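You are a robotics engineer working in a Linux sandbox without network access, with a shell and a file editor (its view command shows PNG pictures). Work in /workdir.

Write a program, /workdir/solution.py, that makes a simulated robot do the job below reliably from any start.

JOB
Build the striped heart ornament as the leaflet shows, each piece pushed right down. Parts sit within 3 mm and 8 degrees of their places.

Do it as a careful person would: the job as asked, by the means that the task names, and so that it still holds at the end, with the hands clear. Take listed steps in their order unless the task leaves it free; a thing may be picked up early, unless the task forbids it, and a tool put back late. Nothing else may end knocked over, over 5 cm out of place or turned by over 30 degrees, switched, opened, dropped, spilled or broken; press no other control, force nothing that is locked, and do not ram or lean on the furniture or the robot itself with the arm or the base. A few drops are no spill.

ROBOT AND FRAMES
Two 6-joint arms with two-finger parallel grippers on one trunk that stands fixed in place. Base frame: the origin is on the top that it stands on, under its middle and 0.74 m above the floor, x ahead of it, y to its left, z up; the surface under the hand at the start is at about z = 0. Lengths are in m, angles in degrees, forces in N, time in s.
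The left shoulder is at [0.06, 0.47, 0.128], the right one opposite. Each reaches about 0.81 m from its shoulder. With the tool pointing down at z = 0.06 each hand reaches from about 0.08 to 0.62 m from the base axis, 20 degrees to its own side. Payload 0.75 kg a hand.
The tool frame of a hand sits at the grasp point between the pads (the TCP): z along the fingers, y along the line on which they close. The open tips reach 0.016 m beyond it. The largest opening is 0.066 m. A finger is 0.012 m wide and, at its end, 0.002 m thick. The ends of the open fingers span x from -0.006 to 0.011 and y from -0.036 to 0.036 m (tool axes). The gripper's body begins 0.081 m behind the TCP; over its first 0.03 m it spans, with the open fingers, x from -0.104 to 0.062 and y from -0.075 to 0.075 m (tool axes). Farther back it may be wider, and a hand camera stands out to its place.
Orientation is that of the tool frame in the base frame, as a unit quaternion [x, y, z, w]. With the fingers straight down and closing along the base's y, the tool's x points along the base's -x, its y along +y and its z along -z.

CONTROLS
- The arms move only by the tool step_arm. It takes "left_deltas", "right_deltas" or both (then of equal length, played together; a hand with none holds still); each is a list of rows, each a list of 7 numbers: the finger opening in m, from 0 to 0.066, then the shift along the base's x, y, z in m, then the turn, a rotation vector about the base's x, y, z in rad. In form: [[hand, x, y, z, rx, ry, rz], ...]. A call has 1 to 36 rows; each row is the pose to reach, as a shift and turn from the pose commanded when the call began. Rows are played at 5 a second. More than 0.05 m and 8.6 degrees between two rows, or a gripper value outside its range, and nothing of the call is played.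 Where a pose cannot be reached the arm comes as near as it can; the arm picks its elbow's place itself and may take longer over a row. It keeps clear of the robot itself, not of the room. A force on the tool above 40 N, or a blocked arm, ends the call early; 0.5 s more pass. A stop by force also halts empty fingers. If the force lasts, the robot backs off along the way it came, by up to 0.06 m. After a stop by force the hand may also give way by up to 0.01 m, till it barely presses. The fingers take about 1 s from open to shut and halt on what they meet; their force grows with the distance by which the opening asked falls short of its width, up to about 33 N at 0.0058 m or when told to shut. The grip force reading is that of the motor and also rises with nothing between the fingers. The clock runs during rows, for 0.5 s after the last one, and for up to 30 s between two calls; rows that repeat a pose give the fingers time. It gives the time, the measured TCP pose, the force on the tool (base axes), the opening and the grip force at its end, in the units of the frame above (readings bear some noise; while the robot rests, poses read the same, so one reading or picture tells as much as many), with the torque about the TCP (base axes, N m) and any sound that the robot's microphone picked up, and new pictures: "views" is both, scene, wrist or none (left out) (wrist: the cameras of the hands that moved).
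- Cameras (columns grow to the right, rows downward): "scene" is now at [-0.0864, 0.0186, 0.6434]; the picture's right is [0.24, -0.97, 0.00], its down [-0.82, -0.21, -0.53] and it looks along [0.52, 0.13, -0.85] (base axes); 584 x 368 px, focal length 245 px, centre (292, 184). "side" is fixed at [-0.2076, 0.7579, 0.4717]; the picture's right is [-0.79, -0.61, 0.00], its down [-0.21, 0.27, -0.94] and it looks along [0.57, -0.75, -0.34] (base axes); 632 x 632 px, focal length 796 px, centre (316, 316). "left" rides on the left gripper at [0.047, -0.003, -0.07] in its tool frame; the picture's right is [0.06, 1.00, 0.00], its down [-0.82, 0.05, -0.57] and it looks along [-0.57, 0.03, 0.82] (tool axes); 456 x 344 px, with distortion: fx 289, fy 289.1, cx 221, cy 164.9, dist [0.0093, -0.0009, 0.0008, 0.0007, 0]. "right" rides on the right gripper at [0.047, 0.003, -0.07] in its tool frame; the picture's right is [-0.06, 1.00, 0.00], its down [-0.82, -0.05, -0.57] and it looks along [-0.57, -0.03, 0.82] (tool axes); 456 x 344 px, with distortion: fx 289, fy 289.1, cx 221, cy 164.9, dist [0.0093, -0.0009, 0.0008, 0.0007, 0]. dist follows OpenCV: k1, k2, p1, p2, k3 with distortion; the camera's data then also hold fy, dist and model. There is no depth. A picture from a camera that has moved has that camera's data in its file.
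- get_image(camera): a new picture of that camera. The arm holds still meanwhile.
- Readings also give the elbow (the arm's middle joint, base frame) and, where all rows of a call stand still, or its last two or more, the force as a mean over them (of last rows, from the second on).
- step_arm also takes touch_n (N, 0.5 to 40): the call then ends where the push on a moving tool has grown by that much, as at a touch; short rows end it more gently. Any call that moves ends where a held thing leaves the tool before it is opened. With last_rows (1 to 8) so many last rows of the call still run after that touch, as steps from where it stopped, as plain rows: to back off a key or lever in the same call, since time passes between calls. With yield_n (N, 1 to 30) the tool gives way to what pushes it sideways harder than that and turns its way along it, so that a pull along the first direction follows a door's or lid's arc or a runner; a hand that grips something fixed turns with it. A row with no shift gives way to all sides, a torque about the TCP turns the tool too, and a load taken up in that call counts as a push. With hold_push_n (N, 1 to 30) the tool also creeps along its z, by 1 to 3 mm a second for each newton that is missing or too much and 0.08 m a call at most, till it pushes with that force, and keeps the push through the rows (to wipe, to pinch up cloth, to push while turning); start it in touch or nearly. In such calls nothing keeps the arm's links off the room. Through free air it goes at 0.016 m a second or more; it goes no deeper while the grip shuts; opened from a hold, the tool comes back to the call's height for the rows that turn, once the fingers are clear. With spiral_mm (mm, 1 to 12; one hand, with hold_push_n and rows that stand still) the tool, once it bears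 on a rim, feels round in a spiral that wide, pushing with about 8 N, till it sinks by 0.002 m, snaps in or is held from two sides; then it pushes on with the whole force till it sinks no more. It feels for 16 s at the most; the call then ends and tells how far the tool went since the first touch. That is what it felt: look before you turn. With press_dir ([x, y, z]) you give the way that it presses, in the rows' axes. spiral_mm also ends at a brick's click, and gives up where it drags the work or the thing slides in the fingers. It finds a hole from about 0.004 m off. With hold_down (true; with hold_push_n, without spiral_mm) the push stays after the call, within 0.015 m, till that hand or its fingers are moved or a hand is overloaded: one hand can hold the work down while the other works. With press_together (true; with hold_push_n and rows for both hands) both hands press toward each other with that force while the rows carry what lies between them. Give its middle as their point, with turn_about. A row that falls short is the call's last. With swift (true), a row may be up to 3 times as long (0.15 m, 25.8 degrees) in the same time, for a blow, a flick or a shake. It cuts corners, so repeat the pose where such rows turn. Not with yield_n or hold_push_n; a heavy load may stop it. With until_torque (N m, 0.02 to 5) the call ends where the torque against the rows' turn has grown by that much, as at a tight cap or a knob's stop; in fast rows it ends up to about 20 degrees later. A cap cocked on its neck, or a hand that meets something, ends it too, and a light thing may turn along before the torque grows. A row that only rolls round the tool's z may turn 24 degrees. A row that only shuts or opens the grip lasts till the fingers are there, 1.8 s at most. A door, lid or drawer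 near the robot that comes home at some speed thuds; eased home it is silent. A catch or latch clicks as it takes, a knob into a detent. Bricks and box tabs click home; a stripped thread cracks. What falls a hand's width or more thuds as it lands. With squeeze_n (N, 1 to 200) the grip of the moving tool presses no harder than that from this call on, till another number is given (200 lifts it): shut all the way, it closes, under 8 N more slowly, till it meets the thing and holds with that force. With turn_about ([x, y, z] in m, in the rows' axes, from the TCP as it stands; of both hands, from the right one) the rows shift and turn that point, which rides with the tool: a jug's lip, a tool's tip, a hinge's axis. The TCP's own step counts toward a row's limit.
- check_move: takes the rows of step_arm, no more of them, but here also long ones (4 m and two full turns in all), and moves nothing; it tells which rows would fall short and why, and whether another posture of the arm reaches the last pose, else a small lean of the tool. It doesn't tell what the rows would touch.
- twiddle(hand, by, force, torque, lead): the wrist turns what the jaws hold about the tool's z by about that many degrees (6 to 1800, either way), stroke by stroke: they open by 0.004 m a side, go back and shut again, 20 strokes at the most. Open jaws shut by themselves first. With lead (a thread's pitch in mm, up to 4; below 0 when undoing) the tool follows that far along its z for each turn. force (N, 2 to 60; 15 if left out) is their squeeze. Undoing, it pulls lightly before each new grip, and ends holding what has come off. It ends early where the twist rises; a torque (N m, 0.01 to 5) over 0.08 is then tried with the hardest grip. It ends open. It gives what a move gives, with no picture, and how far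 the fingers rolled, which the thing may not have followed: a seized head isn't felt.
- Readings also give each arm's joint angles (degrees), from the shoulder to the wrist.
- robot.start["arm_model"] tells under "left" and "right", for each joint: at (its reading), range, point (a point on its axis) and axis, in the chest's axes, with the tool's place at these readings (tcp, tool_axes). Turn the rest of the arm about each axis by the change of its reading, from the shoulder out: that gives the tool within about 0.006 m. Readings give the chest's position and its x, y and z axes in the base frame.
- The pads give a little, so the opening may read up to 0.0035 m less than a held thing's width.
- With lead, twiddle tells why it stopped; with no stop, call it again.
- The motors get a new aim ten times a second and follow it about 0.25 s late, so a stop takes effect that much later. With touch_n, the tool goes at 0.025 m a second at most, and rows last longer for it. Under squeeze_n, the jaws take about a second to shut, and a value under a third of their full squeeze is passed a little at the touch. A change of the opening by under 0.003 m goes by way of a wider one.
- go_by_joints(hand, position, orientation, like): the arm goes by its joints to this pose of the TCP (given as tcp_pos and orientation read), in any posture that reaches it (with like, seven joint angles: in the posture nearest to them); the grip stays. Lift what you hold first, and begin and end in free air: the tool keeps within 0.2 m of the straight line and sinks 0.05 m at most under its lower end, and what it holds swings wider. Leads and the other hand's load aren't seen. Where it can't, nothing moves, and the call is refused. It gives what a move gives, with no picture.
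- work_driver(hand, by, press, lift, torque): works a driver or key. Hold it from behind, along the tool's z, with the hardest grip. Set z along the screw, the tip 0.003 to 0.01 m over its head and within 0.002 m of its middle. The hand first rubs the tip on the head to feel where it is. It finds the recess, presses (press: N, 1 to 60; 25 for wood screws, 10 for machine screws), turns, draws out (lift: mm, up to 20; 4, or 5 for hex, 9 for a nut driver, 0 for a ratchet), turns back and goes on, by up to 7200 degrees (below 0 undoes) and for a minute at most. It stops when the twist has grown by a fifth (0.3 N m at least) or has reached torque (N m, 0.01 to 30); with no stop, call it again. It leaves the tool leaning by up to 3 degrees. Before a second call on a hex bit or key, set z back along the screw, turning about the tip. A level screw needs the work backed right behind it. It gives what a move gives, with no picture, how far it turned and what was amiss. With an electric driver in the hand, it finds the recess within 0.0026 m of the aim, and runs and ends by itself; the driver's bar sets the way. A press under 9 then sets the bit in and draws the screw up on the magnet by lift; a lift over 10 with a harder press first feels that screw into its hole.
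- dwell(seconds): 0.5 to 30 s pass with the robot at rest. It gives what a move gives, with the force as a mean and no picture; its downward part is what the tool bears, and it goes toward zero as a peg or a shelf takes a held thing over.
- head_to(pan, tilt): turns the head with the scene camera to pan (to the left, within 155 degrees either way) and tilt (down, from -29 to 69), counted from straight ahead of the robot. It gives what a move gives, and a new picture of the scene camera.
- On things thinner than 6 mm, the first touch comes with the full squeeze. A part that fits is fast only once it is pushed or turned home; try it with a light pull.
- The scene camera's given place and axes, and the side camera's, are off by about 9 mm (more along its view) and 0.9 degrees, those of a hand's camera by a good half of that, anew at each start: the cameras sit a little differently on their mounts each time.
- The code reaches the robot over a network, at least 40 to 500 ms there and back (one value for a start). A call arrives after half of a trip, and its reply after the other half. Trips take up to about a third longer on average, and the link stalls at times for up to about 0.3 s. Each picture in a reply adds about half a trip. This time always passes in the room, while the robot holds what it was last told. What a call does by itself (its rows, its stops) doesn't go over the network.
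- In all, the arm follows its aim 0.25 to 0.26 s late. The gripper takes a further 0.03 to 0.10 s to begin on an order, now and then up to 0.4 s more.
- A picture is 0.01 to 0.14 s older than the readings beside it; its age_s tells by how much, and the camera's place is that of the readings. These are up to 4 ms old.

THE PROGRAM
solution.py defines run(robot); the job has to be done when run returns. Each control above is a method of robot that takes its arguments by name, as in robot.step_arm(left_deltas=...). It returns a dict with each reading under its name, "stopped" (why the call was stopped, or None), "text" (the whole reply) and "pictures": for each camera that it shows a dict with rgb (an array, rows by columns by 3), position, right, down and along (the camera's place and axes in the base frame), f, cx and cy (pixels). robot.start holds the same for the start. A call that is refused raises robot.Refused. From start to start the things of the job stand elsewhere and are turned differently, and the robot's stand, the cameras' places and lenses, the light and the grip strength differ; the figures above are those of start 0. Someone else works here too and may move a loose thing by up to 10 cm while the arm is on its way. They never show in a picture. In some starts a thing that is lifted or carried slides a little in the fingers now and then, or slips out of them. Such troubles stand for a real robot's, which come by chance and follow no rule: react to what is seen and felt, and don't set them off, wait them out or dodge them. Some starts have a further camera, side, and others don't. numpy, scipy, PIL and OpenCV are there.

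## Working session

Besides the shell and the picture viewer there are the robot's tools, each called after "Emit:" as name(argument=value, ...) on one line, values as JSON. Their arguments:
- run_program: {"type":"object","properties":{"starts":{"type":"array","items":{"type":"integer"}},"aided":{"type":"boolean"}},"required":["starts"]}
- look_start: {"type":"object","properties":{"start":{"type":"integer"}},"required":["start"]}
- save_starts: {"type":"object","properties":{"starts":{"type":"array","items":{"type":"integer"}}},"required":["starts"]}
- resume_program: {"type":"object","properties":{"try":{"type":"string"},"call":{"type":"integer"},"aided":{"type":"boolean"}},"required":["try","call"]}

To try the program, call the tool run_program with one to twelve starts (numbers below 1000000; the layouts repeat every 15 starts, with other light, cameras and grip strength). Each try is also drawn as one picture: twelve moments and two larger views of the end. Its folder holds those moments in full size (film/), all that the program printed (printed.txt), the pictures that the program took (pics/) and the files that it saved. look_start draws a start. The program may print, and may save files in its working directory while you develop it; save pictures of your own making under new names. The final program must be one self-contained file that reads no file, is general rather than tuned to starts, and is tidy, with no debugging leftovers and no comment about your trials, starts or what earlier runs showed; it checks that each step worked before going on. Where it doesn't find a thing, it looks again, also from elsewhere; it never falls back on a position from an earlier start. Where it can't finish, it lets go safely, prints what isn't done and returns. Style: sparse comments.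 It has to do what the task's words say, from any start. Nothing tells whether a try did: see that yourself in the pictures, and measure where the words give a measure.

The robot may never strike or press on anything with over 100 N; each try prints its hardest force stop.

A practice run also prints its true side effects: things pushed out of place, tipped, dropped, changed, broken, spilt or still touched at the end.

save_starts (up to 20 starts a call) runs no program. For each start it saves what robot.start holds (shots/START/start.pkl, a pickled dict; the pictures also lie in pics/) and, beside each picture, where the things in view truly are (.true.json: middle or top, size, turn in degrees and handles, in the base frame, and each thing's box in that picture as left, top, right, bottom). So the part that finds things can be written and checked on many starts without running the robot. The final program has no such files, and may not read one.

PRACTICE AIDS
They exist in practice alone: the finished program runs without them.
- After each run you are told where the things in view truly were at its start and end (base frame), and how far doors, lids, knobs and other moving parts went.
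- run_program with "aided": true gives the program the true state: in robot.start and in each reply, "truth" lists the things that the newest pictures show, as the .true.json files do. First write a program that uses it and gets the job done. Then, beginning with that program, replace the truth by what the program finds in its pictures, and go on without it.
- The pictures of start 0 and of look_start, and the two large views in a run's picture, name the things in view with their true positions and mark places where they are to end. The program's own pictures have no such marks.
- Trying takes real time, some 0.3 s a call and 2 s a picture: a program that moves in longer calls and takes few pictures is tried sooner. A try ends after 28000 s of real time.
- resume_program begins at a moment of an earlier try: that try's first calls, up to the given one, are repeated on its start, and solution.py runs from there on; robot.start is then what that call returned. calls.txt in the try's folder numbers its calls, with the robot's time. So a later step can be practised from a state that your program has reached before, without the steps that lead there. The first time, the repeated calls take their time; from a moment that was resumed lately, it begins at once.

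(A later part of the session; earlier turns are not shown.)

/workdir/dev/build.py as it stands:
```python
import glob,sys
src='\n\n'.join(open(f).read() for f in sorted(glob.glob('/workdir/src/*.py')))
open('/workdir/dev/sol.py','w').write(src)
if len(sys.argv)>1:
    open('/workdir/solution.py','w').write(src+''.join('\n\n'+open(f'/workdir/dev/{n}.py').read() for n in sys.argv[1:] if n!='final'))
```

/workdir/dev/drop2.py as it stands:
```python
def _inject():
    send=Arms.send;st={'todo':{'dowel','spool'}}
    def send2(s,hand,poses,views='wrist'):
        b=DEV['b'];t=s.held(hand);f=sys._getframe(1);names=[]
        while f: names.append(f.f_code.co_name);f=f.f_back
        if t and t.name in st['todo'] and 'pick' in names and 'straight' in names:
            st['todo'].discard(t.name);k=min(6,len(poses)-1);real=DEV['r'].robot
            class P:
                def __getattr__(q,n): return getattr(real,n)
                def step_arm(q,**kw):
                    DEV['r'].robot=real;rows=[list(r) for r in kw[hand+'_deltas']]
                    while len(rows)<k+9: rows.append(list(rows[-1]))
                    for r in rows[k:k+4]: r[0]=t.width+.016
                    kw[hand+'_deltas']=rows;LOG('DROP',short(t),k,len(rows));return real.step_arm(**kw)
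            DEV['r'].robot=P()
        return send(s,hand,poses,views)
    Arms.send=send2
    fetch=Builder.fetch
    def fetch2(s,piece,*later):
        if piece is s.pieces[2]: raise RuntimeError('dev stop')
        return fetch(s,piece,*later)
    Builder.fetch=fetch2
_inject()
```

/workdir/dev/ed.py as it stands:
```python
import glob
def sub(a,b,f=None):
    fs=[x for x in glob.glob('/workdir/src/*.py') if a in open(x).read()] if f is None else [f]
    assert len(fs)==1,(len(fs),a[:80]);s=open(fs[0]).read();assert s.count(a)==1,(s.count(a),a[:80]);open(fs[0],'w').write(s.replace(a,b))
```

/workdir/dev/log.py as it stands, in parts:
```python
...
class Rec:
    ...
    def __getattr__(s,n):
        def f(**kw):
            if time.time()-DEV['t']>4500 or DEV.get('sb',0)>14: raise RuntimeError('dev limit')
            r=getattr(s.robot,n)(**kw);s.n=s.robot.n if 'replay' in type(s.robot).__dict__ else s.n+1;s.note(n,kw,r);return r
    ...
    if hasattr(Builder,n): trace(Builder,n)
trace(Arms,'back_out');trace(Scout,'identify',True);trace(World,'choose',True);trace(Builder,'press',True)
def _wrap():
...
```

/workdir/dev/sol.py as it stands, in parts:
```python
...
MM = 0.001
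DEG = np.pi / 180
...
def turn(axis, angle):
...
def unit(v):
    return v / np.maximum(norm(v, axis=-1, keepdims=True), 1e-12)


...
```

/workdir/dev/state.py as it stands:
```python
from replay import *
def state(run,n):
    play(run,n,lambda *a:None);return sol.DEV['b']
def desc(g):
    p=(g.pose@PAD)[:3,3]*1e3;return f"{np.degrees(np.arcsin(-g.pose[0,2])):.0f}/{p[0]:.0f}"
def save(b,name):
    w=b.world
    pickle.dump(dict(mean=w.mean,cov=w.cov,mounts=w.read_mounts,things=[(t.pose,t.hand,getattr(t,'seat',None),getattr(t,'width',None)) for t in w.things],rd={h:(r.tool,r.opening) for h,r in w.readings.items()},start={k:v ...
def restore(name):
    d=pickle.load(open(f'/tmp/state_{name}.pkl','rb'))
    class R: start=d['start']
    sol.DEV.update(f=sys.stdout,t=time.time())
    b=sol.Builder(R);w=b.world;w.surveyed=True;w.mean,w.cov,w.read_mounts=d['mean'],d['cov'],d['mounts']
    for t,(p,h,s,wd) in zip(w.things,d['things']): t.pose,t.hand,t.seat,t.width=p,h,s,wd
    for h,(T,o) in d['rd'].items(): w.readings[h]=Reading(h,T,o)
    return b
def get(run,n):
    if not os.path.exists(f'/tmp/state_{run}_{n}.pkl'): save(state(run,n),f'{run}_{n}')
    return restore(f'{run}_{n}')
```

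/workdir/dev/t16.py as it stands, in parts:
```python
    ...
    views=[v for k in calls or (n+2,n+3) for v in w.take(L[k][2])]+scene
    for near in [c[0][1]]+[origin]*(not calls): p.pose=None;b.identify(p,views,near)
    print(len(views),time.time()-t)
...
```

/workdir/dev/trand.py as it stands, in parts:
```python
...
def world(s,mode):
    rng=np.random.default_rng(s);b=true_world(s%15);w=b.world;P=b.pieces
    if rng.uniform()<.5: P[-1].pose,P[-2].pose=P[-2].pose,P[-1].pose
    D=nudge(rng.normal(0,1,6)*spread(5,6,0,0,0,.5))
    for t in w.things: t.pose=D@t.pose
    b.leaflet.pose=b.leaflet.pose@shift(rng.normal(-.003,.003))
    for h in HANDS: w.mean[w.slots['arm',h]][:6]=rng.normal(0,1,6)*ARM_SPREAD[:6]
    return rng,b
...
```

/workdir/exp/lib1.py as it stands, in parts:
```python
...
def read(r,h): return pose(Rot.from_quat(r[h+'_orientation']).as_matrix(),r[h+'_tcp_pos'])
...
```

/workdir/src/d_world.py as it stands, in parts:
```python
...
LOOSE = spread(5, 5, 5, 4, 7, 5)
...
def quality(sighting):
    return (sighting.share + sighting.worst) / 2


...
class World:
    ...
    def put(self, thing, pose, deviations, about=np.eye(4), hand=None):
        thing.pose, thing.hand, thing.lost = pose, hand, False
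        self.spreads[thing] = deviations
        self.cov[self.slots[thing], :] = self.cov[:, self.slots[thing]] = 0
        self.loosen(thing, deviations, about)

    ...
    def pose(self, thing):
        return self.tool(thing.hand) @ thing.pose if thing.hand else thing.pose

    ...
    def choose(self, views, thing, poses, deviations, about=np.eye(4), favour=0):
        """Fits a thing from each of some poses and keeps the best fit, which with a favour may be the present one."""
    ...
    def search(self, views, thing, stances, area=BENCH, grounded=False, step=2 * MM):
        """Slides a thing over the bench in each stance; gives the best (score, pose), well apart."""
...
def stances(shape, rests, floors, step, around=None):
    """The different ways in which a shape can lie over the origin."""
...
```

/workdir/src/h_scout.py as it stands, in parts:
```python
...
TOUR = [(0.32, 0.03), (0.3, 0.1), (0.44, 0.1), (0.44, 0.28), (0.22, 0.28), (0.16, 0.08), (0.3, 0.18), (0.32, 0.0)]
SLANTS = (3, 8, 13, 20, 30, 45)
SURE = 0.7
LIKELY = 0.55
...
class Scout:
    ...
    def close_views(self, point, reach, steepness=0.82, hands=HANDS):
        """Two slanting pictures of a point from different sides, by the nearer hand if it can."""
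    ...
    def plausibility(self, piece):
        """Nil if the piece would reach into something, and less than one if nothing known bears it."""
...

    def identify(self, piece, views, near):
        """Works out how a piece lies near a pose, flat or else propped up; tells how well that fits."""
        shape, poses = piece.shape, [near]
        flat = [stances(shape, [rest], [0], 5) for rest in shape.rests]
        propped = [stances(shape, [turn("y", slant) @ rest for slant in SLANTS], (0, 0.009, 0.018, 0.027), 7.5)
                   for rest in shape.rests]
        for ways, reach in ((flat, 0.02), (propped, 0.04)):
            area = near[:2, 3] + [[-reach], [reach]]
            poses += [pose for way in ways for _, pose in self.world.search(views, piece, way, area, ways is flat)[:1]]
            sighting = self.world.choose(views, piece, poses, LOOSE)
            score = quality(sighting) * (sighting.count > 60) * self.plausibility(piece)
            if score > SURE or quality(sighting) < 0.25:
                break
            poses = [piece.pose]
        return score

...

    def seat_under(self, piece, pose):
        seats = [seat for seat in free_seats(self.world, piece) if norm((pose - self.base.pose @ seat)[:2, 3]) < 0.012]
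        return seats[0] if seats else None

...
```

View /workdir/v/m.png

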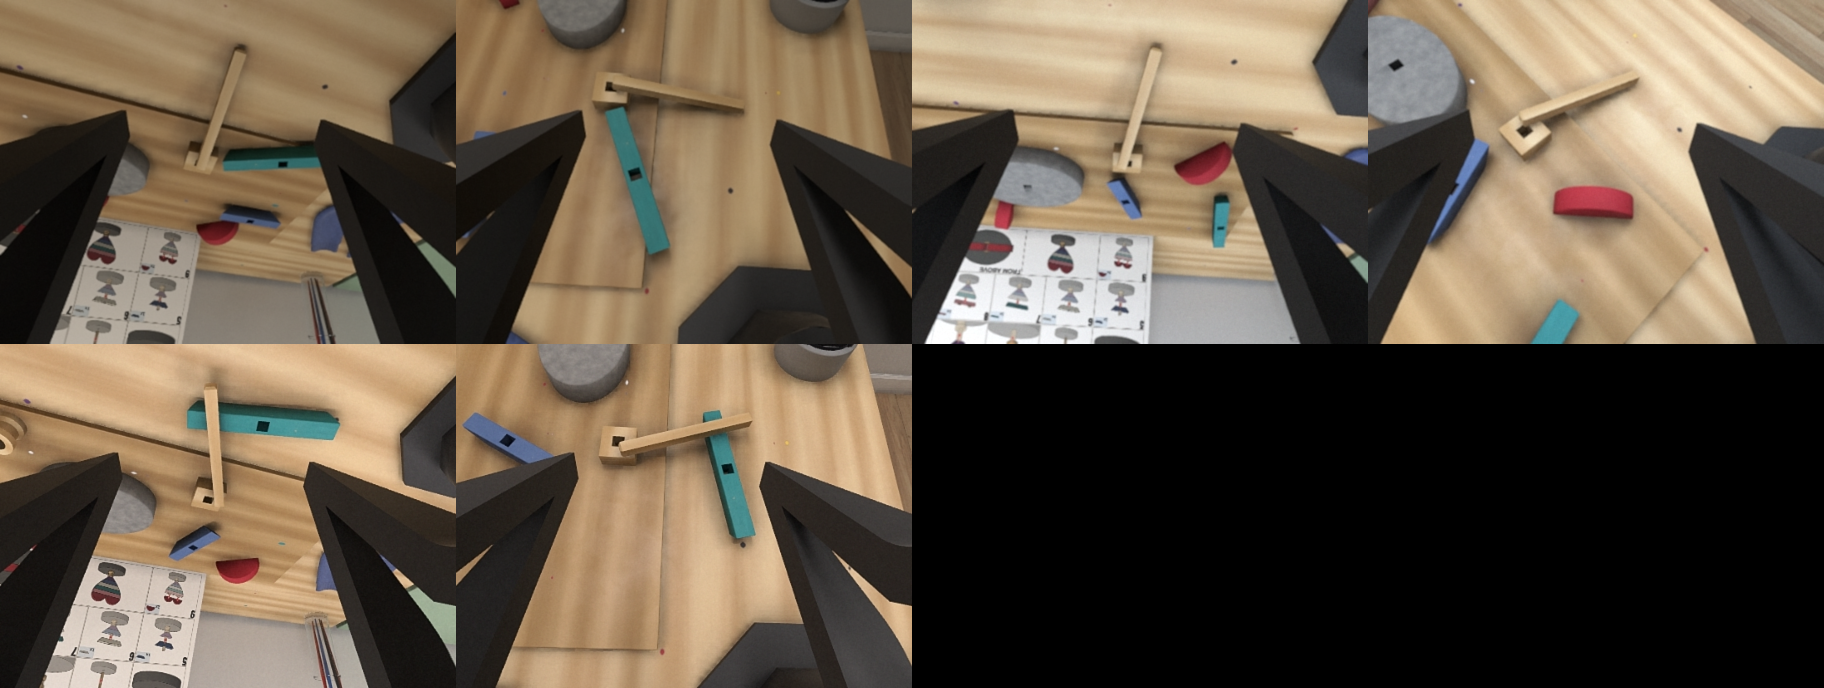

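```bash
cd /workdir/dev && python3 - <<'E'
from ed import sub
s=open('/workdir/src/h_scout.py').read();a=s.index('    def identify(');b=s.index('    def seat_under(')
sub(s[a:b],'''    def match(self, piece, views, near, reach, slants, floors, step, around=None):
        """Fits a piece near a pose, at some slants and heights or else on the ground; tells how well that fits."""
        poses, area = [] if floors else [near], near[:2, 3] + [[-reach], [reach]]
        for rest in piece.shape.rests:
            ways = stances(piece.shape, [turn("y", slant) @ rest for slant in slants], floors or [0], step, around)
            poses += [pose for _, pose in self.world.search(views, piece, ways, area, not floors)[:1]]
        sighting = self.world.choose(views, piece, poses or [near], LOOSE)
        return quality(sighting) * (sighting.count > 60) * self.plausibility(piece)

    def matches(self, piece, views, near):
        """Fits a piece lying flat and then propped up, each time once more in the direction found."""
        for coarse in (0.02, [0], [], 5), (0.04, (8, 18, 30, 45), (0, 0.01, 0.025), 7.5):
            score = self.match(piece, views, near, *coarse)
            if 0 < score < 0.25:
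                return
            yield score
            x, y, z = piece.pose[:3, :3] @ unit(piece.shape.long_axis)
            slants, floors = np.arcsin(-0.9999 * z) / DEG + np.array([-3, 0, 3]), list(np.arange(0, 0.04, 3 * MM))
            yield self.match(piece, views, piece.pose, 0.02, slants, floors, 2, np.arctan2(y, x) / DEG)

    def locate(self, piece, leads, views, closely=False):
        """Follows some leads till one shows the piece for sure, or else takes the best."""
        best, least = None, LIKELY
        for near in leads:
            piece.pose = None
            close = self.close_views(near[:3, 3], 0.23 if self.world.surveyed else 0.3) if closely else []
            for score in self.matches(piece, close + views, near):
                if score > SURE:
                    return
                if score > least:
                    best, least = piece.pose, score
            piece.pose = None
        if best is not None:
            self.world.put(piece, best, 0.4 * LOOSE)

''')
sub('''SLANTS = (3, 8, 13, 20, 30, 45)
''','')
E
sed -i "s/trace(Scout,'identify',True)/trace(Scout,'match' if hasattr(Scout,'match') else 'identify',True)/" log.py
python3 - <<'E'
s=open('t16.py').read().replace("p.pose=None;b.identify(p,views,near)","print(' lead');b.locate(p,[near],views)")
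open('t16.py','w').write(s)
E
python3 build.py; (python3 t16.py 91 93 90 92 > /tmp/a.txt 2>&1 & python3 t16.py 96 97 94 95 > /tmp/b.txt 2>&1; wait); cat /tmp/a.txt /tmp/b.txt | sed 's/  */ /g' | grep -v "^ 0\.\|choose"
```

```text
91 scene
 lead
0 match do 0.020 5.000 -> 0.000 do[-124.8 149.5 16.1] lean[56. 0.] yaw-33.0 T[-137 145 22] t102 y0
0 match do 0.020 2.000 -0.334 -> 0.682 do[-135.4 145.2 24.9] lean[56. -0.] yaw-85.2 T[-137 145 22] t102 y0
0 match do 0.040 7.500 -> 0.704 do[-132.8 148.8 17.4] lean[-56.3 -0.5] yaw-36.0 T[-137 145 22] t102 y0
3 32.17228579521179
93 scene
 lead
0 match do 0.020 5.000 -> 0.000 do[-131.1 157.6 13. ] lean[-55.2 10.2] yaw-32.3 T[-136 152 22] t102 y-10
0 match do 0.020 2.000 169.348 -> 0.653 do[-133.6 156.2 20.4] lean[-55. 10.6] yaw-30.2 T[-136 152 22] t102 y-10
0 match do 0.040 7.500 -> 0.000 do[-131.8 157.7 13.1] lean[-55.1 10.3] yaw-33.4 T[-136 152 22] t102 y-10
0 match do 0.020 2.000 169.257 -> 0.664 do[-135.6 152.8 23.5] lean[-55.2 10.5] yaw87.9 T[-136 152 22] t102 y-10
3 43.98317193984985
90 scene
 lead
0 match do 0.020 5.000 -> 0.000 do[-18.7 172.3 12.4] lean[45. 34.3] yaw-43.7 T[-68 147 97] t10 y0
0 match do 0.020 2.000 37.366 -> 0.000 do[-35.3 169.3 44.1] lean[40.6 35.8] yaw-36.1 T[-68 147 97] t10 y0
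0 match do 0.040 7.500 -> 0.694 do[-63.5 147.5 86.1] lean[-6.7 4.8] yaw87.5 T[-68 147 97] t10 y0
0 match do 0.020 2.000 143.949 -> 0.608 do[-55.3 157.7 95.9] lean[-9.7 1.4] yaw60.8 T[-68 147 97] t10 y0
 lead
0 match do 0.020 5.000 -> 0.510 do[-69.7 142.6 84.2] lean[-0.8 9.1] yaw-18.8 T[-68 147 97] t10 y0
0 match do 0.020 2.000 95.049 -> 0.919 do[-69. 145.5 99.9] lean[-9.5 1.4] yaw-0.7 T[-68 147 97] t10 y0
3 36.597216844558716
92 scene
 lead
0 match do 0.020 5.000 -> 0.916 do[-56. 144.4 91.3] lean[0.3 0.2] yaw87.8 T[-55 145 90] t0 y-2
 lead
0 match do 0.020 5.000 -> 0.916 do[-56. 144.5 91.5] lean[0.2 0.1] yaw-2.1 T[-55 145 90] t0 y-2
3 4.523186922073364
96 scene
 lead
0 match do 0.020 5.000 -> 0.833 do[-154.4 113.1 13.9] lean[53.3 20.7] yaw76.4 T[-153 112 12] t94 y21
3 4.914649486541748
97 scene
 lead
0 match do 0.020 5.000 -> 0.000 do[-123.9 139.6 8.9] lean[53.2 21.2] yaw7.1 T[-134 132 32] t93 y-78
0 match do 0.020 2.000 22.348 -> 0.861 do[-133. 133.1 35.8] lean[53.6 19.8] yaw87.7 T[-134 132 32] t93 y-78
3 7.570334196090698
94 scene
 lead
0 match do 0.020 5.000 -> 0.000 do[-36.9 153. 73.6] lean[-2.8 8.2] yaw-33.0 T[-61 150 90] t7 y0
0 match do 0.020 2.000 108.902 -> 0.649 do[-59.3 149.4 81.4] lean[-1.9 8.1] yaw-0.7 T[-61 150 90] t7 y0
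0 match do 0.040 7.500 -> 0.852 do[-61.8 149.1 91.4] lean[-4.7 4.8] yaw-89.4 T[-61 150 90] t7 y0
 lead
0 match do 0.020 5.000 -> 0.456 do[-60.5 141.8 93.8] lean[-0.6 8.7] yaw-87.9 T[-61 150 90] t7 y0
0 match do 0.020 2.000 94.262 -> 0.850 do[-61.7 149.4 91.6] lean[-4.8 4.6] yaw0.3 T[-61 150 90] t7 y0
3 38.138099193573
95 scene
 lead
0 match do 0.020 5.000 -> 0.000 do[ 6.2 193.5 -1.3] lean[46.7 33.1] yaw-45.4 T[-59 150 90] t5 y0
0 match do 0.020 2.000 34.919 -> 0.229 do[-13. 172.9 52.8] lean[51. 26.1] yaw3.4 T[-59 150 90] t5 y0
0 match do 0.040 7.500 -> 0.535 do[-53. 152.1 88.4] lean[-4.5 3.6] yaw82.4 T[-59 150 90] t5 y0
0 match do 0.020 2.000 141.417 -> 0.427 do[-67.3 147.2 126.4] lean[-1.4 4.8] yaw69.5 T[-59 150 90] t5 y0
 lead
0 match do 0.020 5.000 -> 0.793 do[-59.6 150.5 90.6] lean[-2.2 4.2] yaw-89.5 T[-59 150 90] t5 y0
3 34.362713098526
```

```bash
cd /workdir/dev && grep -h choose /tmp/a.txt | head -7 | cut -c1-50; python3 - <<'E'
import cv2,numpy as np
a=cv2.imread('/workdir/v/m92.png');b=cv2.imread('/workdir/v/m95.png')
t=[im[y+90:y+310,x+100:x+400] for im in (a,b) for y in (0,368) for x in (0,584)]
cv2.imwrite('/workdir/v/m.png',cv2.resize(np.vstack([np.hstack(t[:4]),np.hstack(t[4:])]),None,fx=1.4,fy=1.4))
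E
```

```text
0    choose do -> 583:79/57 do[-124.8  149.5   16.
0    choose do -> 594:76/61 do[-135.4  145.2   24.
0    choose do -> 586:78/63 do[-132.8  148.8   17.
0    choose do -> 577:73/59 do[-131.1  157.6   13.
0    choose do -> 637:73/58 do[-133.6  156.2   20.
0    choose do -> 572:74/56 do[-131.8  157.7   13.
0    choose do -> 602:78/55 do[-135.6  152.8   23.
```

View /workdir/v/m.png

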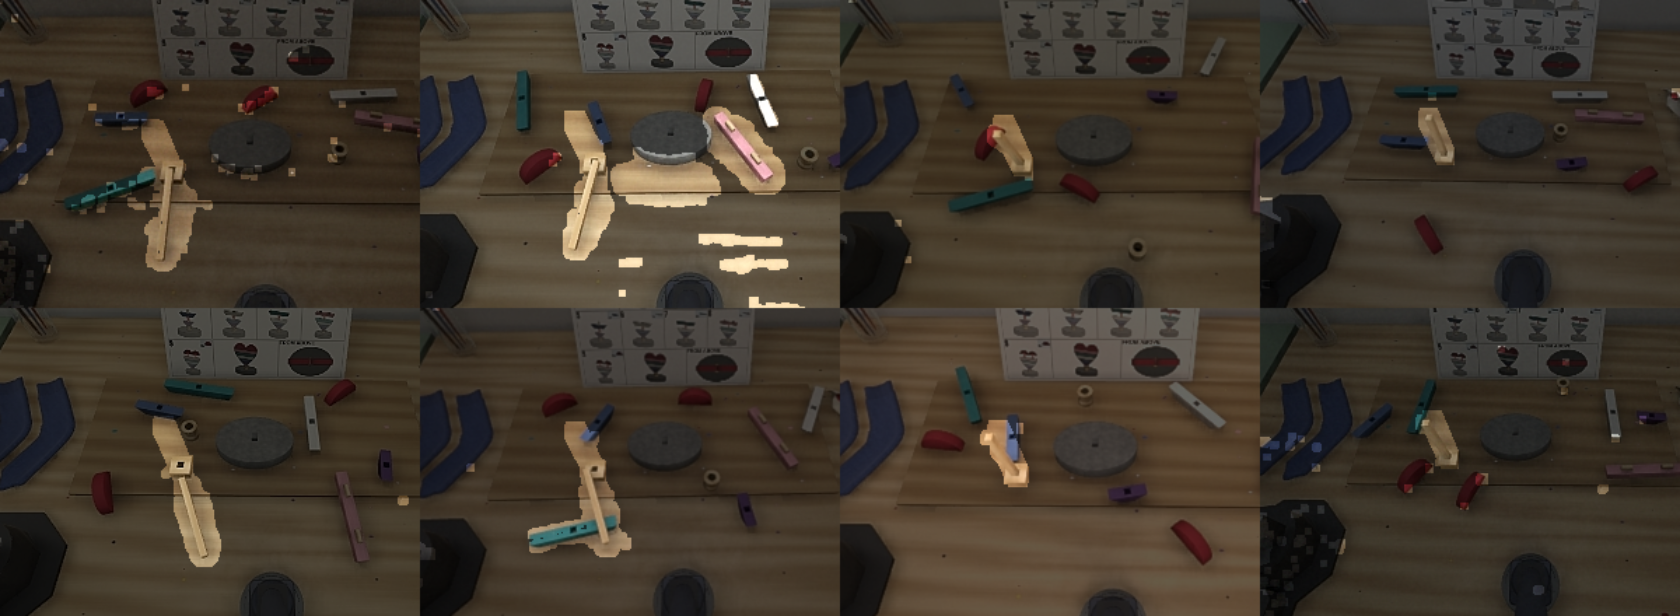

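```bash
cd /workdir/dev && python3 - <<'E'
from ed import sub
sub("return quality(sighting) * (sighting.count > 60) * self.plausibility(piece)","return quality(sighting) * (sighting.count > 60)")
sub("if 0 < score < 0.25:","if score < 0.25:")
sub('''        for near in leads:
            piece.pose = None
            close =''','''        for tried, near in enumerate(leads):
            piece.pose = None
            close =''')
sub('''close + views, near):
                if score > SURE:''','''close + views, near):
                score *= self.plausibility(piece)
                if score > SURE:''')
sub('''            piece.pose = None
        if best is not None:''','''            piece.pose = None
            if least > max(SURE - 0.02 * tried, LIKELY):
                break
        if best is not None:''')
E
sed -i "s/st={'todo':{'dowel','spool'}}/st={'todo':{'dowel'}}/; s/if piece is s.pieces\[2\]/if piece is s.pieces[1]/" drop2.py; sed -i "s/>4500 or DEV.get('sb',0)>14/>DEV.get('limit',4500) or DEV.get('sb',0)>14/" log.py; echo "DEV['limit']=1500" >> drop2.py; python3 build.py log drop2; python3 t16.py 97 | tail -3
```

```text
0    choose do -> 583:93/79 do[-133.   133.1   35.8] lean[53.6 19.8] yaw87.7 T[-134  132   32] t93 y-78
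0    match do 0.020 2.000 22.348 -> 0.861 do[-133.   133.1   35.8] lean[53.6 19.8] yaw87.7 T[-134  132   32] t93 y-78
3 6.991764783859253
```

Emit:
run_program(starts=[90,94,95,98,99,70,72,73], aided=true)

```text
start 90: the program ran to its end; ended at 305 s after 70 calls; force stops 0; side effects: none; picture: runs/030_start90/film.png
truly, at the start (base frame, m): square dowel middle [0.255, 0.18, 0.09], turned -90.0 degrees; wooden spool middle [0.085, -0.046, 0.017], turned 167.0 degrees; purple heart slat middle [0.427, -0.118, 0.021], turned 86.0 degrees; blue heart slat middle [0.446, 0.345, 0.021], turned -147.0 degrees; white heart slat middle [0.561, -0.259, 0.012], turned 152.0 degrees; teal heart slat middle [0.188, 0.229, 0.018], turned -75.0 degrees; pink heart slat middle [0.228, -0.293, 0.027], turned -15.0 degrees; red heart lobe middle [0.31, 0.256, 0.029], turned 155.0 degrees; red heart lobe middle [0.203, 0.062, 0.029], turned 61.0 degrees; cast oval base middle [0.31, 0.035, 0.025], turned -90.0 degrees; heart project board middle [0.35, 0.035, 0.015], turned -90.0 degrees; striped ornament leaflet middle [0.596, 0.035, 0.133], turned -90.0 degrees; tea towel middle [0.357, -0.45, 0.021], its own corners [[0.471, -0.361, 0.014], [0.468, -0.447, 0.01], [0.261, -0.543, 0.001], [0.388, -0.409, 0.046]], 21% lying open
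truly, at the end (base frame, m): square dowel middle [0.31, 0.035, 0.1], turned 90.0 degrees; wooden spool middle [0.085, -0.046, 0.017], turned 167.0 degrees; purple heart slat middle [0.427, -0.118, 0.021], turned 86.0 degrees; blue heart slat middle [0.446, 0.345, 0.021], turned -147.0 degrees; white heart slat middle [0.561, -0.259, 0.012], turned 152.0 degrees; teal heart slat middle [0.188, 0.229, 0.018], turned -75.0 degrees; pink heart slat middle [0.228, -0.293, 0.027], turned -15.0 degrees; red heart lobe middle [0.31, 0.256, 0.029], turned 155.0 degrees; red heart lobe middle [0.203, 0.062, 0.029], turned 61.0 degrees; tea towel middle [0.357, -0.45, 0.021], its own corners [[0.471, -0.361, 0.014], [0.468, -0.447, 0.01], [0.261, -0.543, 0.001], [0.388, -0.409, 0.046]], 21% lying open; cast oval base middle [0.31, 0.035, 0.025], turned -90.0 degrees; heart project board middle [0.35, 0.035, 0.015], turned -90.0 degrees; striped ornament leaflet middle [0.596, 0.035, 0.133], turned -90.0 degrees
CRASH

start 94: the program ran to its end; ended at 272 s after 70 calls; force stops 0; side effects: none; picture: runs/030_start94/film.png
truly, at the start (base frame, m): square dowel middle [0.255, 0.18, 0.09], turned -90.0 degrees; wooden spool middle [0.44, 0.06, 0.026], turned 95.0 degrees; purple heart slat middle [0.217, -0.025, 0.021], turned -80.0 degrees; blue heart slat middle [0.333, 0.198, 0.021], turned 7.0 degrees; white heart slat middle [0.417, -0.171, 0.021], turned 40.0 degrees; teal heart slat middle [0.445, 0.31, 0.021], turned -156.0 degrees; pink heart slat middle [0.297, -0.307, 0.027], turned -16.0 degrees; red heart lobe middle [0.326, 0.338, 0.029], turned 84.0 degrees; red heart lobe middle [0.135, -0.133, 0.02], turned 37.0 degrees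; cast oval base middle [0.31, 0.035, 0.025], turned -90.0 degrees; heart project board middle [0.35, 0.035, 0.015], turned -90.0 degrees; tea towel middle [0.357, -0.45, 0.021], its own corners [[0.47, -0.361, 0.014], [0.467, -0.447, 0.01], [0.261, -0.543, 0.001], [0.388, -0.409, 0.046]], 21% lying open; striped ornament leaflet middle [0.596, 0.035, 0.133], turned -90.0 degrees; thread spool middle [0.66, -0.515, 0.022], turned 90.0 degrees
truly, at the end (base frame, m): square dowel middle [0.31, 0.035, 0.1], turned -90.0 degrees; wooden spool middle [0.44, 0.06, 0.026], turned 95.0 degrees; purple heart slat middle [0.217, -0.025, 0.021], turned -80.0 degrees; blue heart slat middle [0.333, 0.198, 0.021], turned 7.0 degrees; white heart slat middle [0.417, -0.171, 0.021], turned 40.0 degrees; teal heart slat middle [0.445, 0.31, 0.021], turned -156.0 degrees; pink heart slat middle [0.297, -0.307, 0.027], turned -16.0 degrees; red heart lobe middle [0.326, 0.338, 0.029], turned 84.0 degrees; red heart lobe middle [0.135, -0.133, 0.02], turned 37.0 degrees; cast oval base middle [0.31, 0.035, 0.025], turned -90.0 degrees; heart project board middle [0.35, 0.035, 0.015], turned -90.0 degrees; tea towel middle [0.357, -0.45, 0.021], its own corners [[0.47, -0.361, 0.014], [0.467, -0.447, 0.01], [0.261, -0.543, 0.001], [0.388, -0.409, 0.046]], 21% lying open; striped ornament leaflet middle [0.596, 0.035, 0.133], turned -90.0 degrees
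CRASH

start 95: the program ran to its end; ended at 360 s after 102 calls; force stops 0; side effects: none; picture: runs/030_start95/film.png
truly, at the start (base frame, m): square dowel middle [0.255, 0.18, 0.09], turned -90.0 degrees; wooden spool middle [0.458, -0.078, 0.026], turned 114.0 degrees; purple heart slat middle [0.367, -0.281, 0.021], turned 84.0 degrees; blue heart slat middle [0.351, 0.369, 0.021], turned -34.0 degrees; white heart slat middle [0.377, -0.192, 0.021], turned 0.0 degrees; teal heart slat middle [0.396, 0.263, 0.021], turned 173.0 degrees; pink heart slat middle [0.228, -0.243, 0.027], turned 92.0 degrees; red heart lobe middle [0.215, 0.247, 0.029], turned -37.0 degrees; red heart lobe middle [0.181, 0.126, 0.026], turned 153.0 degrees; cast oval base middle [0.31, 0.035, 0.025], turned -90.0 degrees; tea towel middle [0.357, -0.45, 0.021], its own corners [[0.47, -0.361, 0.014], [0.467, -0.447, 0.01], [0.261, -0.543, 0.001], [0.388, -0.409, 0.046]], 21% lying open; heart project board middle [0.35, 0.035, 0.015], turned -90.0 degrees; striped ornament leaflet middle [0.596, 0.035, 0.133], turned -90.0 degrees; thread spool middle [0.66, -0.515, 0.022], turned 90.0 degrees
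truly, at the end (base frame, m): square dowel middle [0.31, 0.035, 0.1], turned 0.0 degrees; wooden spool middle [0.458, -0.078, 0.026], turned 114.0 degrees; purple heart slat middle [0.367, -0.281, 0.021], turned 84.0 degrees; blue heart slat middle [0.351, 0.369, 0.021], turned -34.0 degrees; white heart slat middle [0.377, -0.192, 0.021], turned 0.0 degrees; teal heart slat middle [0.396, 0.263, 0.021], turned 173.0 degrees; pink heart slat middle [0.228, -0.243, 0.027], turned 92.0 degrees; red heart lobe middle [0.215, 0.247, 0.029], turned -37.0 degrees; red heart lobe middle [0.181, 0.126, 0.026], turned 153.0 degrees; cast oval base middle [0.31, 0.035, 0.025], turned -90.0 degrees; heart project board middle [0.35, 0.035, 0.015], turned -90.0 degrees; tea towel middle [0.357, -0.45, 0.021], its own corners [[0.47, -0.361, 0.014], [0.467, -0.447, 0.01], [0.261, -0.543, 0.001], [0.388, -0.409, 0.046]], 21% lying open; striped ornament leaflet middle [0.596, 0.035, 0.133], turned -90.0 degrees
CRASH

start 98: the program ran to its end; ended at 433 s after 125 calls; force stops 0; side effects: none; picture: runs/030_start98/film.png
truly, at the start (base frame, m): square dowel middle [0.255, 0.18, 0.09], turned -90.0 degrees; wooden spool middle [0.306, 0.195, 0.026], turned 32.0 degrees; purple heart slat middle [0.437, -0.016, 0.021], turned 144.0 degrees; blue heart slat middle [0.273, 0.266, 0.021], turned 163.0 degrees; white heart slat middle [0.172, -0.081, 0.017], turned 62.0 degrees; teal heart slat middle [0.457, 0.345, 0.021], turned 120.0 degrees; pink heart slat middle [0.264, -0.249, 0.027], turned 178.0 degrees; red heart lobe middle [0.41, 0.124, 0.029], turned 114.0 degrees; red heart lobe middle [0.183, 0.172, 0.027], turned -154.0 degrees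; cast oval base middle [0.31, 0.035, 0.025], turned -90.0 degrees; heart project board middle [0.35, 0.035, 0.015], turned -90.0 degrees; striped ornament leaflet middle [0.596, 0.035, 0.133], turned -90.0 degrees; tea towel middle [0.357, -0.45, 0.021], its own corners [[0.471, -0.361, 0.014], [0.468, -0.447, 0.01], [0.261, -0.543, 0.001], [0.388, -0.409, 0.046]], 21% lying open; blue sock middle [0.349, 0.495, 0.004], its own corners (two of the hem, then the upper outer ends) [[0.208, 0.533, 0.005], [0.341, 0.43, 0.005], [0.501, 0.502, 0.006], [0.474, 0.552, 0.007]], the middle of its top edge [0.32, 0.5, 0.001], 100% lying open
truly, at the end (base frame, m): square dowel middle [0.31, 0.035, 0.1], turned -180.0 degrees; wooden spool middle [0.32, 0.219, 0.026], turned 28.0 degrees; purple heart slat middle [0.437, -0.016, 0.021], turned 144.0 degrees; blue heart slat middle [0.273, 0.266, 0.021], turned 163.0 degrees; white heart slat middle [0.171, -0.082, 0.017], turned 62.0 degrees; teal heart slat middle [0.457, 0.345, 0.021], turned 120.0 degrees; pink heart slat middle [0.264, -0.249, 0.027], turned 178.0 degrees; red heart lobe middle [0.41, 0.124, 0.029], turned 114.0 degrees; red heart lobe middle [0.182, 0.172, 0.026], turned -153.0 degrees; cast oval base middle [0.31, 0.035, 0.025], turned -90.0 degrees; tea towel middle [0.357, -0.45, 0.021], its own corners [[0.471, -0.361, 0.014], [0.468, -0.447, 0.01], [0.261, -0.543, 0.001], [0.388, -0.409, 0.046]], 21% lying open; heart project board middle [0.35, 0.035, 0.015], turned -90.0 degrees; striped ornament leaflet middle [0.596, 0.035, 0.133], turned -90.0 degrees
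CRASH

start 99: the program ran to its end; ended at 312 s after 77 calls; force stops 0; side effects: none; picture: runs/030_start99/film.png
truly, at the start (base frame, m): square dowel middle [0.255, 0.18, 0.09], turned -90.0 degrees; wooden spool middle [0.452, 0.039, 0.026], turned -32.0 degrees; purple heart slat middle [0.443, -0.071, 0.021], turned 166.0 degrees; blue heart slat middle [0.344, 0.323, 0.021], turned 82.0 degrees; white heart slat middle [0.482, -0.254, 0.021], turned 9.0 degrees; teal heart slat middle [0.448, 0.172, 0.021], turned 110.0 degrees; pink heart slat middle [0.35, -0.166, 0.027], turned -77.0 degrees; red heart lobe middle [0.243, 0.312, 0.029], turned -17.0 degrees; red heart lobe middle [0.237, -0.214, 0.029], turned 97.0 degrees; cast oval base middle [0.31, 0.035, 0.025], turned -90.0 degrees; heart project board middle [0.35, 0.035, 0.015], turned -90.0 degrees; striped ornament leaflet middle [0.596, 0.035, 0.133], turned -90.0 degrees; tea towel middle [0.357, -0.45, 0.021], its own corners [[0.471, -0.361, 0.014], [0.468, -0.447, 0.01], [0.261, -0.543, 0.001], [0.388, -0.409, 0.046]], 21% lying open
truly, at the end (base frame, m): square dowel middle [0.31, 0.035, 0.1], turned 90.0 degrees; wooden spool middle [0.452, 0.039, 0.026], turned -32.0 degrees; purple heart slat middle [0.443, -0.071, 0.021], turned 166.0 degrees; blue heart slat middle [0.344, 0.323, 0.021], turned 82.0 degrees; white heart slat middle [0.482, -0.254, 0.021], turned 9.0 degrees; teal heart slat middle [0.448, 0.172, 0.021], turned 110.0 degrees; pink heart slat middle [0.35, -0.166, 0.027], turned -77.0 degrees; red heart lobe middle [0.243, 0.312, 0.029], turned -17.0 degrees; red heart lobe middle [0.237, -0.214, 0.029], turned 97.0 degrees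; cast oval base middle [0.31, 0.035, 0.025], turned -90.0 degrees; heart project board middle [0.35, 0.035, 0.015], turned -90.0 degrees; tea towel middle [0.357, -0.45, 0.021], its own corners [[0.471, -0.361, 0.014], [0.468, -0.447, 0.01], [0.261, -0.543, 0.001], [0.388, -0.409, 0.046]], 21% lying open; striped ornament leaflet middle [0.596, 0.035, 0.133], turned -90.0 degrees
CRASH

start 70: the program ran to its end; ended at 312 s after 77 calls; force stops 0; side effects: none; picture: runs/030_start70/film.png
truly, at the start (base frame, m): square dowel middle [0.255, 0.08, 0.09], turned -90.0 degrees; wooden spool middle [0.36, -0.208, 0.026], turned 60.0 degrees; purple heart slat middle [0.462, -0.286, 0.021], turned 80.0 degrees; blue heart slat middle [0.217, 0.153, 0.021], turned 37.0 degrees; white heart slat middle [0.167, -0.125, 0.011], turned -93.0 degrees; teal heart slat middle [0.448, 0.207, 0.021], turned 86.0 degrees; pink heart slat middle [0.332, -0.285, 0.027], turned -21.0 degrees; red heart lobe middle [0.298, 0.267, 0.029], turned -119.0 degrees; red heart lobe middle [0.446, -0.072, 0.029], turned -90.0 degrees; blue sock middle [0.349, 0.49, 0.004], its own corners (two of the hem, then the upper outer ends) [[0.208, 0.527, 0.005], [0.341, 0.424, 0.005], [0.501, 0.497, 0.006], [0.474, 0.547, 0.007]], the middle of its top edge [0.321, 0.495, 0.001], 100% lying open; art brush middle [0.632, 0.502, 0.126], turned 160.0 degrees; art brush middle [0.633, 0.484, 0.126], turned -152.0 degrees; blue sock middle [0.349, 0.395, 0.004], its own corners (two of the hem, then the upper outer ends) [[0.208, 0.432, 0.005], [0.341, 0.329, 0.005], [0.501, 0.402, 0.006], [0.474, 0.452, 0.007]], the middle of its top edge [0.321, 0.4, 0.001], 100%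 lying open; art brush middle [0.639, 0.511, 0.126], turned 128.0 degrees; art brush middle [0.643, 0.476, 0.125], turned -155.0 degrees; tea towel middle [0.357, -0.55, 0.021], its own corners [[0.47, -0.461, 0.014], [0.467, -0.547, 0.01], [0.261, -0.643, 0.001], [0.388, -0.509, 0.046]], 21% lying open
truly, at the end (base frame, m): square dowel middle [0.31, -0.065, 0.1], turned 90.0 degrees; wooden spool middle [0.36, -0.208, 0.026], turned 60.0 degrees; purple heart slat middle [0.462, -0.286, 0.021], turned 80.0 degrees; blue heart slat middle [0.217, 0.153, 0.021], turned 37.0 degrees; white heart slat middle [0.167, -0.125, 0.011], turned -93.0 degrees; teal heart slat middle [0.448, 0.207, 0.021], turned 86.0 degrees; pink heart slat middle [0.332, -0.285, 0.027], turned -22.0 degrees; red heart lobe middle [0.298, 0.267, 0.029], turned -119.0 degrees; red heart lobe middle [0.446, -0.072, 0.029], turned -90.0 degrees; cast oval base middle [0.31, -0.065, 0.025], turned -90.0 degrees; heart project board middle [0.35, -0.065, 0.015], turned -90.0 degrees; blue sock middle [0.349, 0.49, 0.004], its own corners (two of the hem, then the upper outer ends) [[0.208, 0.527, 0.005], [0.341, 0.424, 0.005], [0.501, 0.497, 0.006], [0.474, 0.547, 0.007]], the middle of its top edge [0.321, 0.495, 0.001], 100% lying open; striped ornament leaflet middle [0.596, -0.065, 0.133], turned -90.0 degrees; blue sock middle [0.349, 0.395, 0.004], its own corners (two of the hem, then the upper outer ends) [[0.208, 0.432, 0.005], [0.341, 0.329, 0.005], [0.501, 0.402, 0.006], [0.474, 0.452, 0.007]], the middle of its top edge [0.321, 0.4, 0.001], 100% lying open; art brush middle [0.632, 0.502, 0.126], turned 160.0 degrees; art brush middle [0.633, 0.484, 0.126], turned -152.0 degrees
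CRASH

start 72: the program ran to its end; ended at 280 s after 69 calls; force stops 0; side effects: none; picture: runs/030_start72/film.png
truly, at the start (base frame, m): square dowel middle [0.255, 0.18, 0.09], turned -90.0 degrees; wooden spool middle [0.212, -0.152, 0.026], turned -109.0 degrees; purple heart slat middle [0.17, 0.052, 0.011], turned -59.0 degrees; blue heart slat middle [0.334, 0.211, 0.021], turned -118.0 degrees; white heart slat middle [0.209, -0.257, 0.021], turned -106.0 degrees; teal heart slat middle [0.446, 0.156, 0.021], turned -109.0 degrees; pink heart slat middle [0.37, -0.205, 0.027], turned -93.0 degrees; red heart lobe middle [0.103, 0.033, 0.02], turned -1.0 degrees; red heart lobe middle [0.494, -0.238, 0.029], turned -2.0 degrees; cast oval base middle [0.31, 0.035, 0.025], turned -90.0 degrees; heart project board middle [0.35, 0.035, 0.015], turned -90.0 degrees; striped ornament leaflet middle [0.596, 0.035, 0.133], turned -90.0 degrees; tea towel middle [0.357, -0.45, 0.021], its own corners [[0.47, -0.361, 0.014], [0.467, -0.447, 0.01], [0.261, -0.543, 0.001], [0.388, -0.409, 0.046]], 21% lying open
truly, at the end (base frame, m): square dowel middle [0.31, 0.035, 0.1], turned -90.0 degrees; wooden spool middle [0.212, -0.152, 0.026], turned -109.0 degrees; purple heart slat middle [0.161, 0.106, 0.011], turned -63.0 degrees; blue heart slat middle [0.334, 0.211, 0.021], turned -118.0 degrees; white heart slat middle [0.209, -0.257, 0.021], turned -106.0 degrees; teal heart slat middle [0.446, 0.156, 0.021], turned -109.0 degrees; pink heart slat middle [0.37, -0.205, 0.027], turned -93.0 degrees; red heart lobe middle [0.103, 0.033, 0.02], turned -1.0 degrees; red heart lobe middle [0.494, -0.238, 0.029], turned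 -2.0 degrees; cast oval base middle [0.31, 0.035, 0.025], turned -90.0 degrees; heart project board middle [0.35, 0.035, 0.015], turned -90.0 degrees; tea towel middle [0.357, -0.45, 0.021], its own corners [[0.47, -0.361, 0.014], [0.467, -0.447, 0.01], [0.261, -0.543, 0.001], [0.388, -0.409, 0.046]], 21% lying open; striped ornament leaflet middle [0.596, 0.035, 0.133], turned -90.0 degrees
CRASH

start 73: the program ran to its end; ended at 332 s after 94 calls; force stops 0; side effects: none; picture: runs/030_start73/film.png
truly, at the start (base frame, m): square dowel middle [0.255, 0.18, 0.09], turned -90.0 degrees; wooden spool middle [0.437, 0.087, 0.026], turned 26.0 degrees; purple heart slat middle [0.274, -0.285, 0.021], turned -4.0 degrees; blue heart slat middle [0.233, 0.374, 0.021], turned 34.0 degrees; white heart slat middle [0.44, -0.2, 0.021], turned -87.0 degrees; teal heart slat middle [0.425, 0.288, 0.021], turned -98.0 degrees; pink heart slat middle [0.37, -0.205, 0.027], turned -93.0 degrees; red heart lobe middle [0.481, 0.316, 0.029], turned -93.0 degrees; red heart lobe middle [0.309, 0.192, 0.029], turned 125.0 degrees; cast oval base middle [0.31, 0.035, 0.025], turned -90.0 degrees; heart project board middle [0.35, 0.035, 0.015], turned -90.0 degrees; striped ornament leaflet middle [0.596, 0.035, 0.133], turned -90.0 degrees; tea towel middle [0.357, -0.45, 0.021], its own corners [[0.471, -0.361, 0.014], [0.468, -0.447, 0.01], [0.261, -0.543, 0.001], [0.388, -0.409, 0.046]], 21% lying open
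truly, at the end (base frame, m): square dowel middle [0.31, 0.035, 0.1], turned 180.0 degrees; wooden spool middle [0.437, 0.087, 0.026], turned 26.0 degrees; purple heart slat middle [0.274, -0.285, 0.021], turned -4.0 degrees; blue heart slat middle [0.233, 0.374, 0.021], turned 34.0 degrees; white heart slat middle [0.44, -0.2, 0.021], turned -87.0 degrees; teal heart slat middle [0.425, 0.288, 0.021], turned -98.0 degrees; pink heart slat middle [0.37, -0.205, 0.027], turned -93.0 degrees; red heart lobe middle [0.481, 0.316, 0.029], turned -93.0 degrees; red heart lobe middle [0.369, 0.177, 0.029], turned 120.0 degrees; cast oval base middle [0.31, 0.035, 0.025], turned -90.0 degrees; heart project board middle [0.35, 0.035, 0.015], turned -90.0 degrees; tea towel middle [0.357, -0.45, 0.021], its own corners [[0.471, -0.361, 0.014], [0.468, -0.447, 0.01], [0.261, -0.543, 0.001], [0.388, -0.409, 0.046]], 21% lying open; striped ornament leaflet middle [0.596, 0.035, 0.133], turned -90.0 degrees
CRASH
```

```bash
cd /workdir && ls && ls runs | tail -20 && wc -l src/* && python3 dev/build.py log && grep -n "drop2\|deliberate" solution.py | head
```

```text
dev
exp
mont.py
pics
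runs
shots
solution.py
src
start0
v
028_start104
028_start105
028_start106
028_start107
029_start90
029_start91
029_start92
029_start93
029_start94
029_start95
029_start96
029_start97
030_start70
030_start72
030_start73
030_start90
030_start94
030_start95
030_start98
030_start99
   292 src/a_geometry.py
   103 src/b_kinematics.py
   252 src/c_vision.py
   352 src/d_world.py
    99 src/e_room.py
   108 src/f_arms.py
   241 src/g_pieces.py
   293 src/h_scout.py
   370 src/i_job.py
  2110 total
```

```bash
cd /workdir && for d in runs/030_*; do echo == $d; grep -h "SETBACK\|CRASH" $d/log.txt | cut -c1-200; done; cat dev/build.py
```

```text
== runs/030_start70
32 SETBACK the dowel slipped out of the fingers
77 CRASH Traceback (most recent call last):
== runs/030_start72
31 SETBACK the dowel slipped out of the fingers
69 CRASH Traceback (most recent call last):
== runs/030_start73
52 SETBACK the dowel slipped out of the fingers
59 SETBACK the dowel has shifted
94 CRASH Traceback (most recent call last):
== runs/030_start90
32 SETBACK the dowel slipped out of the fingers
70 CRASH Traceback (most recent call last):
== runs/030_start94
33 SETBACK the dowel slipped out of the fingers
70 CRASH Traceback (most recent call last):
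== runs/030_start95
32 SETBACK the dowel slipped out of the fingers
102 CRASH Traceback (most recent call last):
== runs/030_start98
32 SETBACK the dowel slipped out of the fingers
125 CRASH Traceback (most recent call last):
== runs/030_start99
32 SETBACK the dowel slipped out of the fingers
39 SETBACK the dowel is not where it was
77 CRASH Traceback (most recent call last):
import glob,sys
src='\n\n'.join(open(f).read() for f in sorted(glob.glob('/workdir/src/*.py')))
open('/workdir/dev/sol.py','w').write(src)
if len(sys.argv)>1:
    open('/workdir/solution.py','w').write(src+''.join('\n\n'+open(f'/workdir/dev/{n}.py').read() for n in sys.argv[1:] if n!='final'))
```

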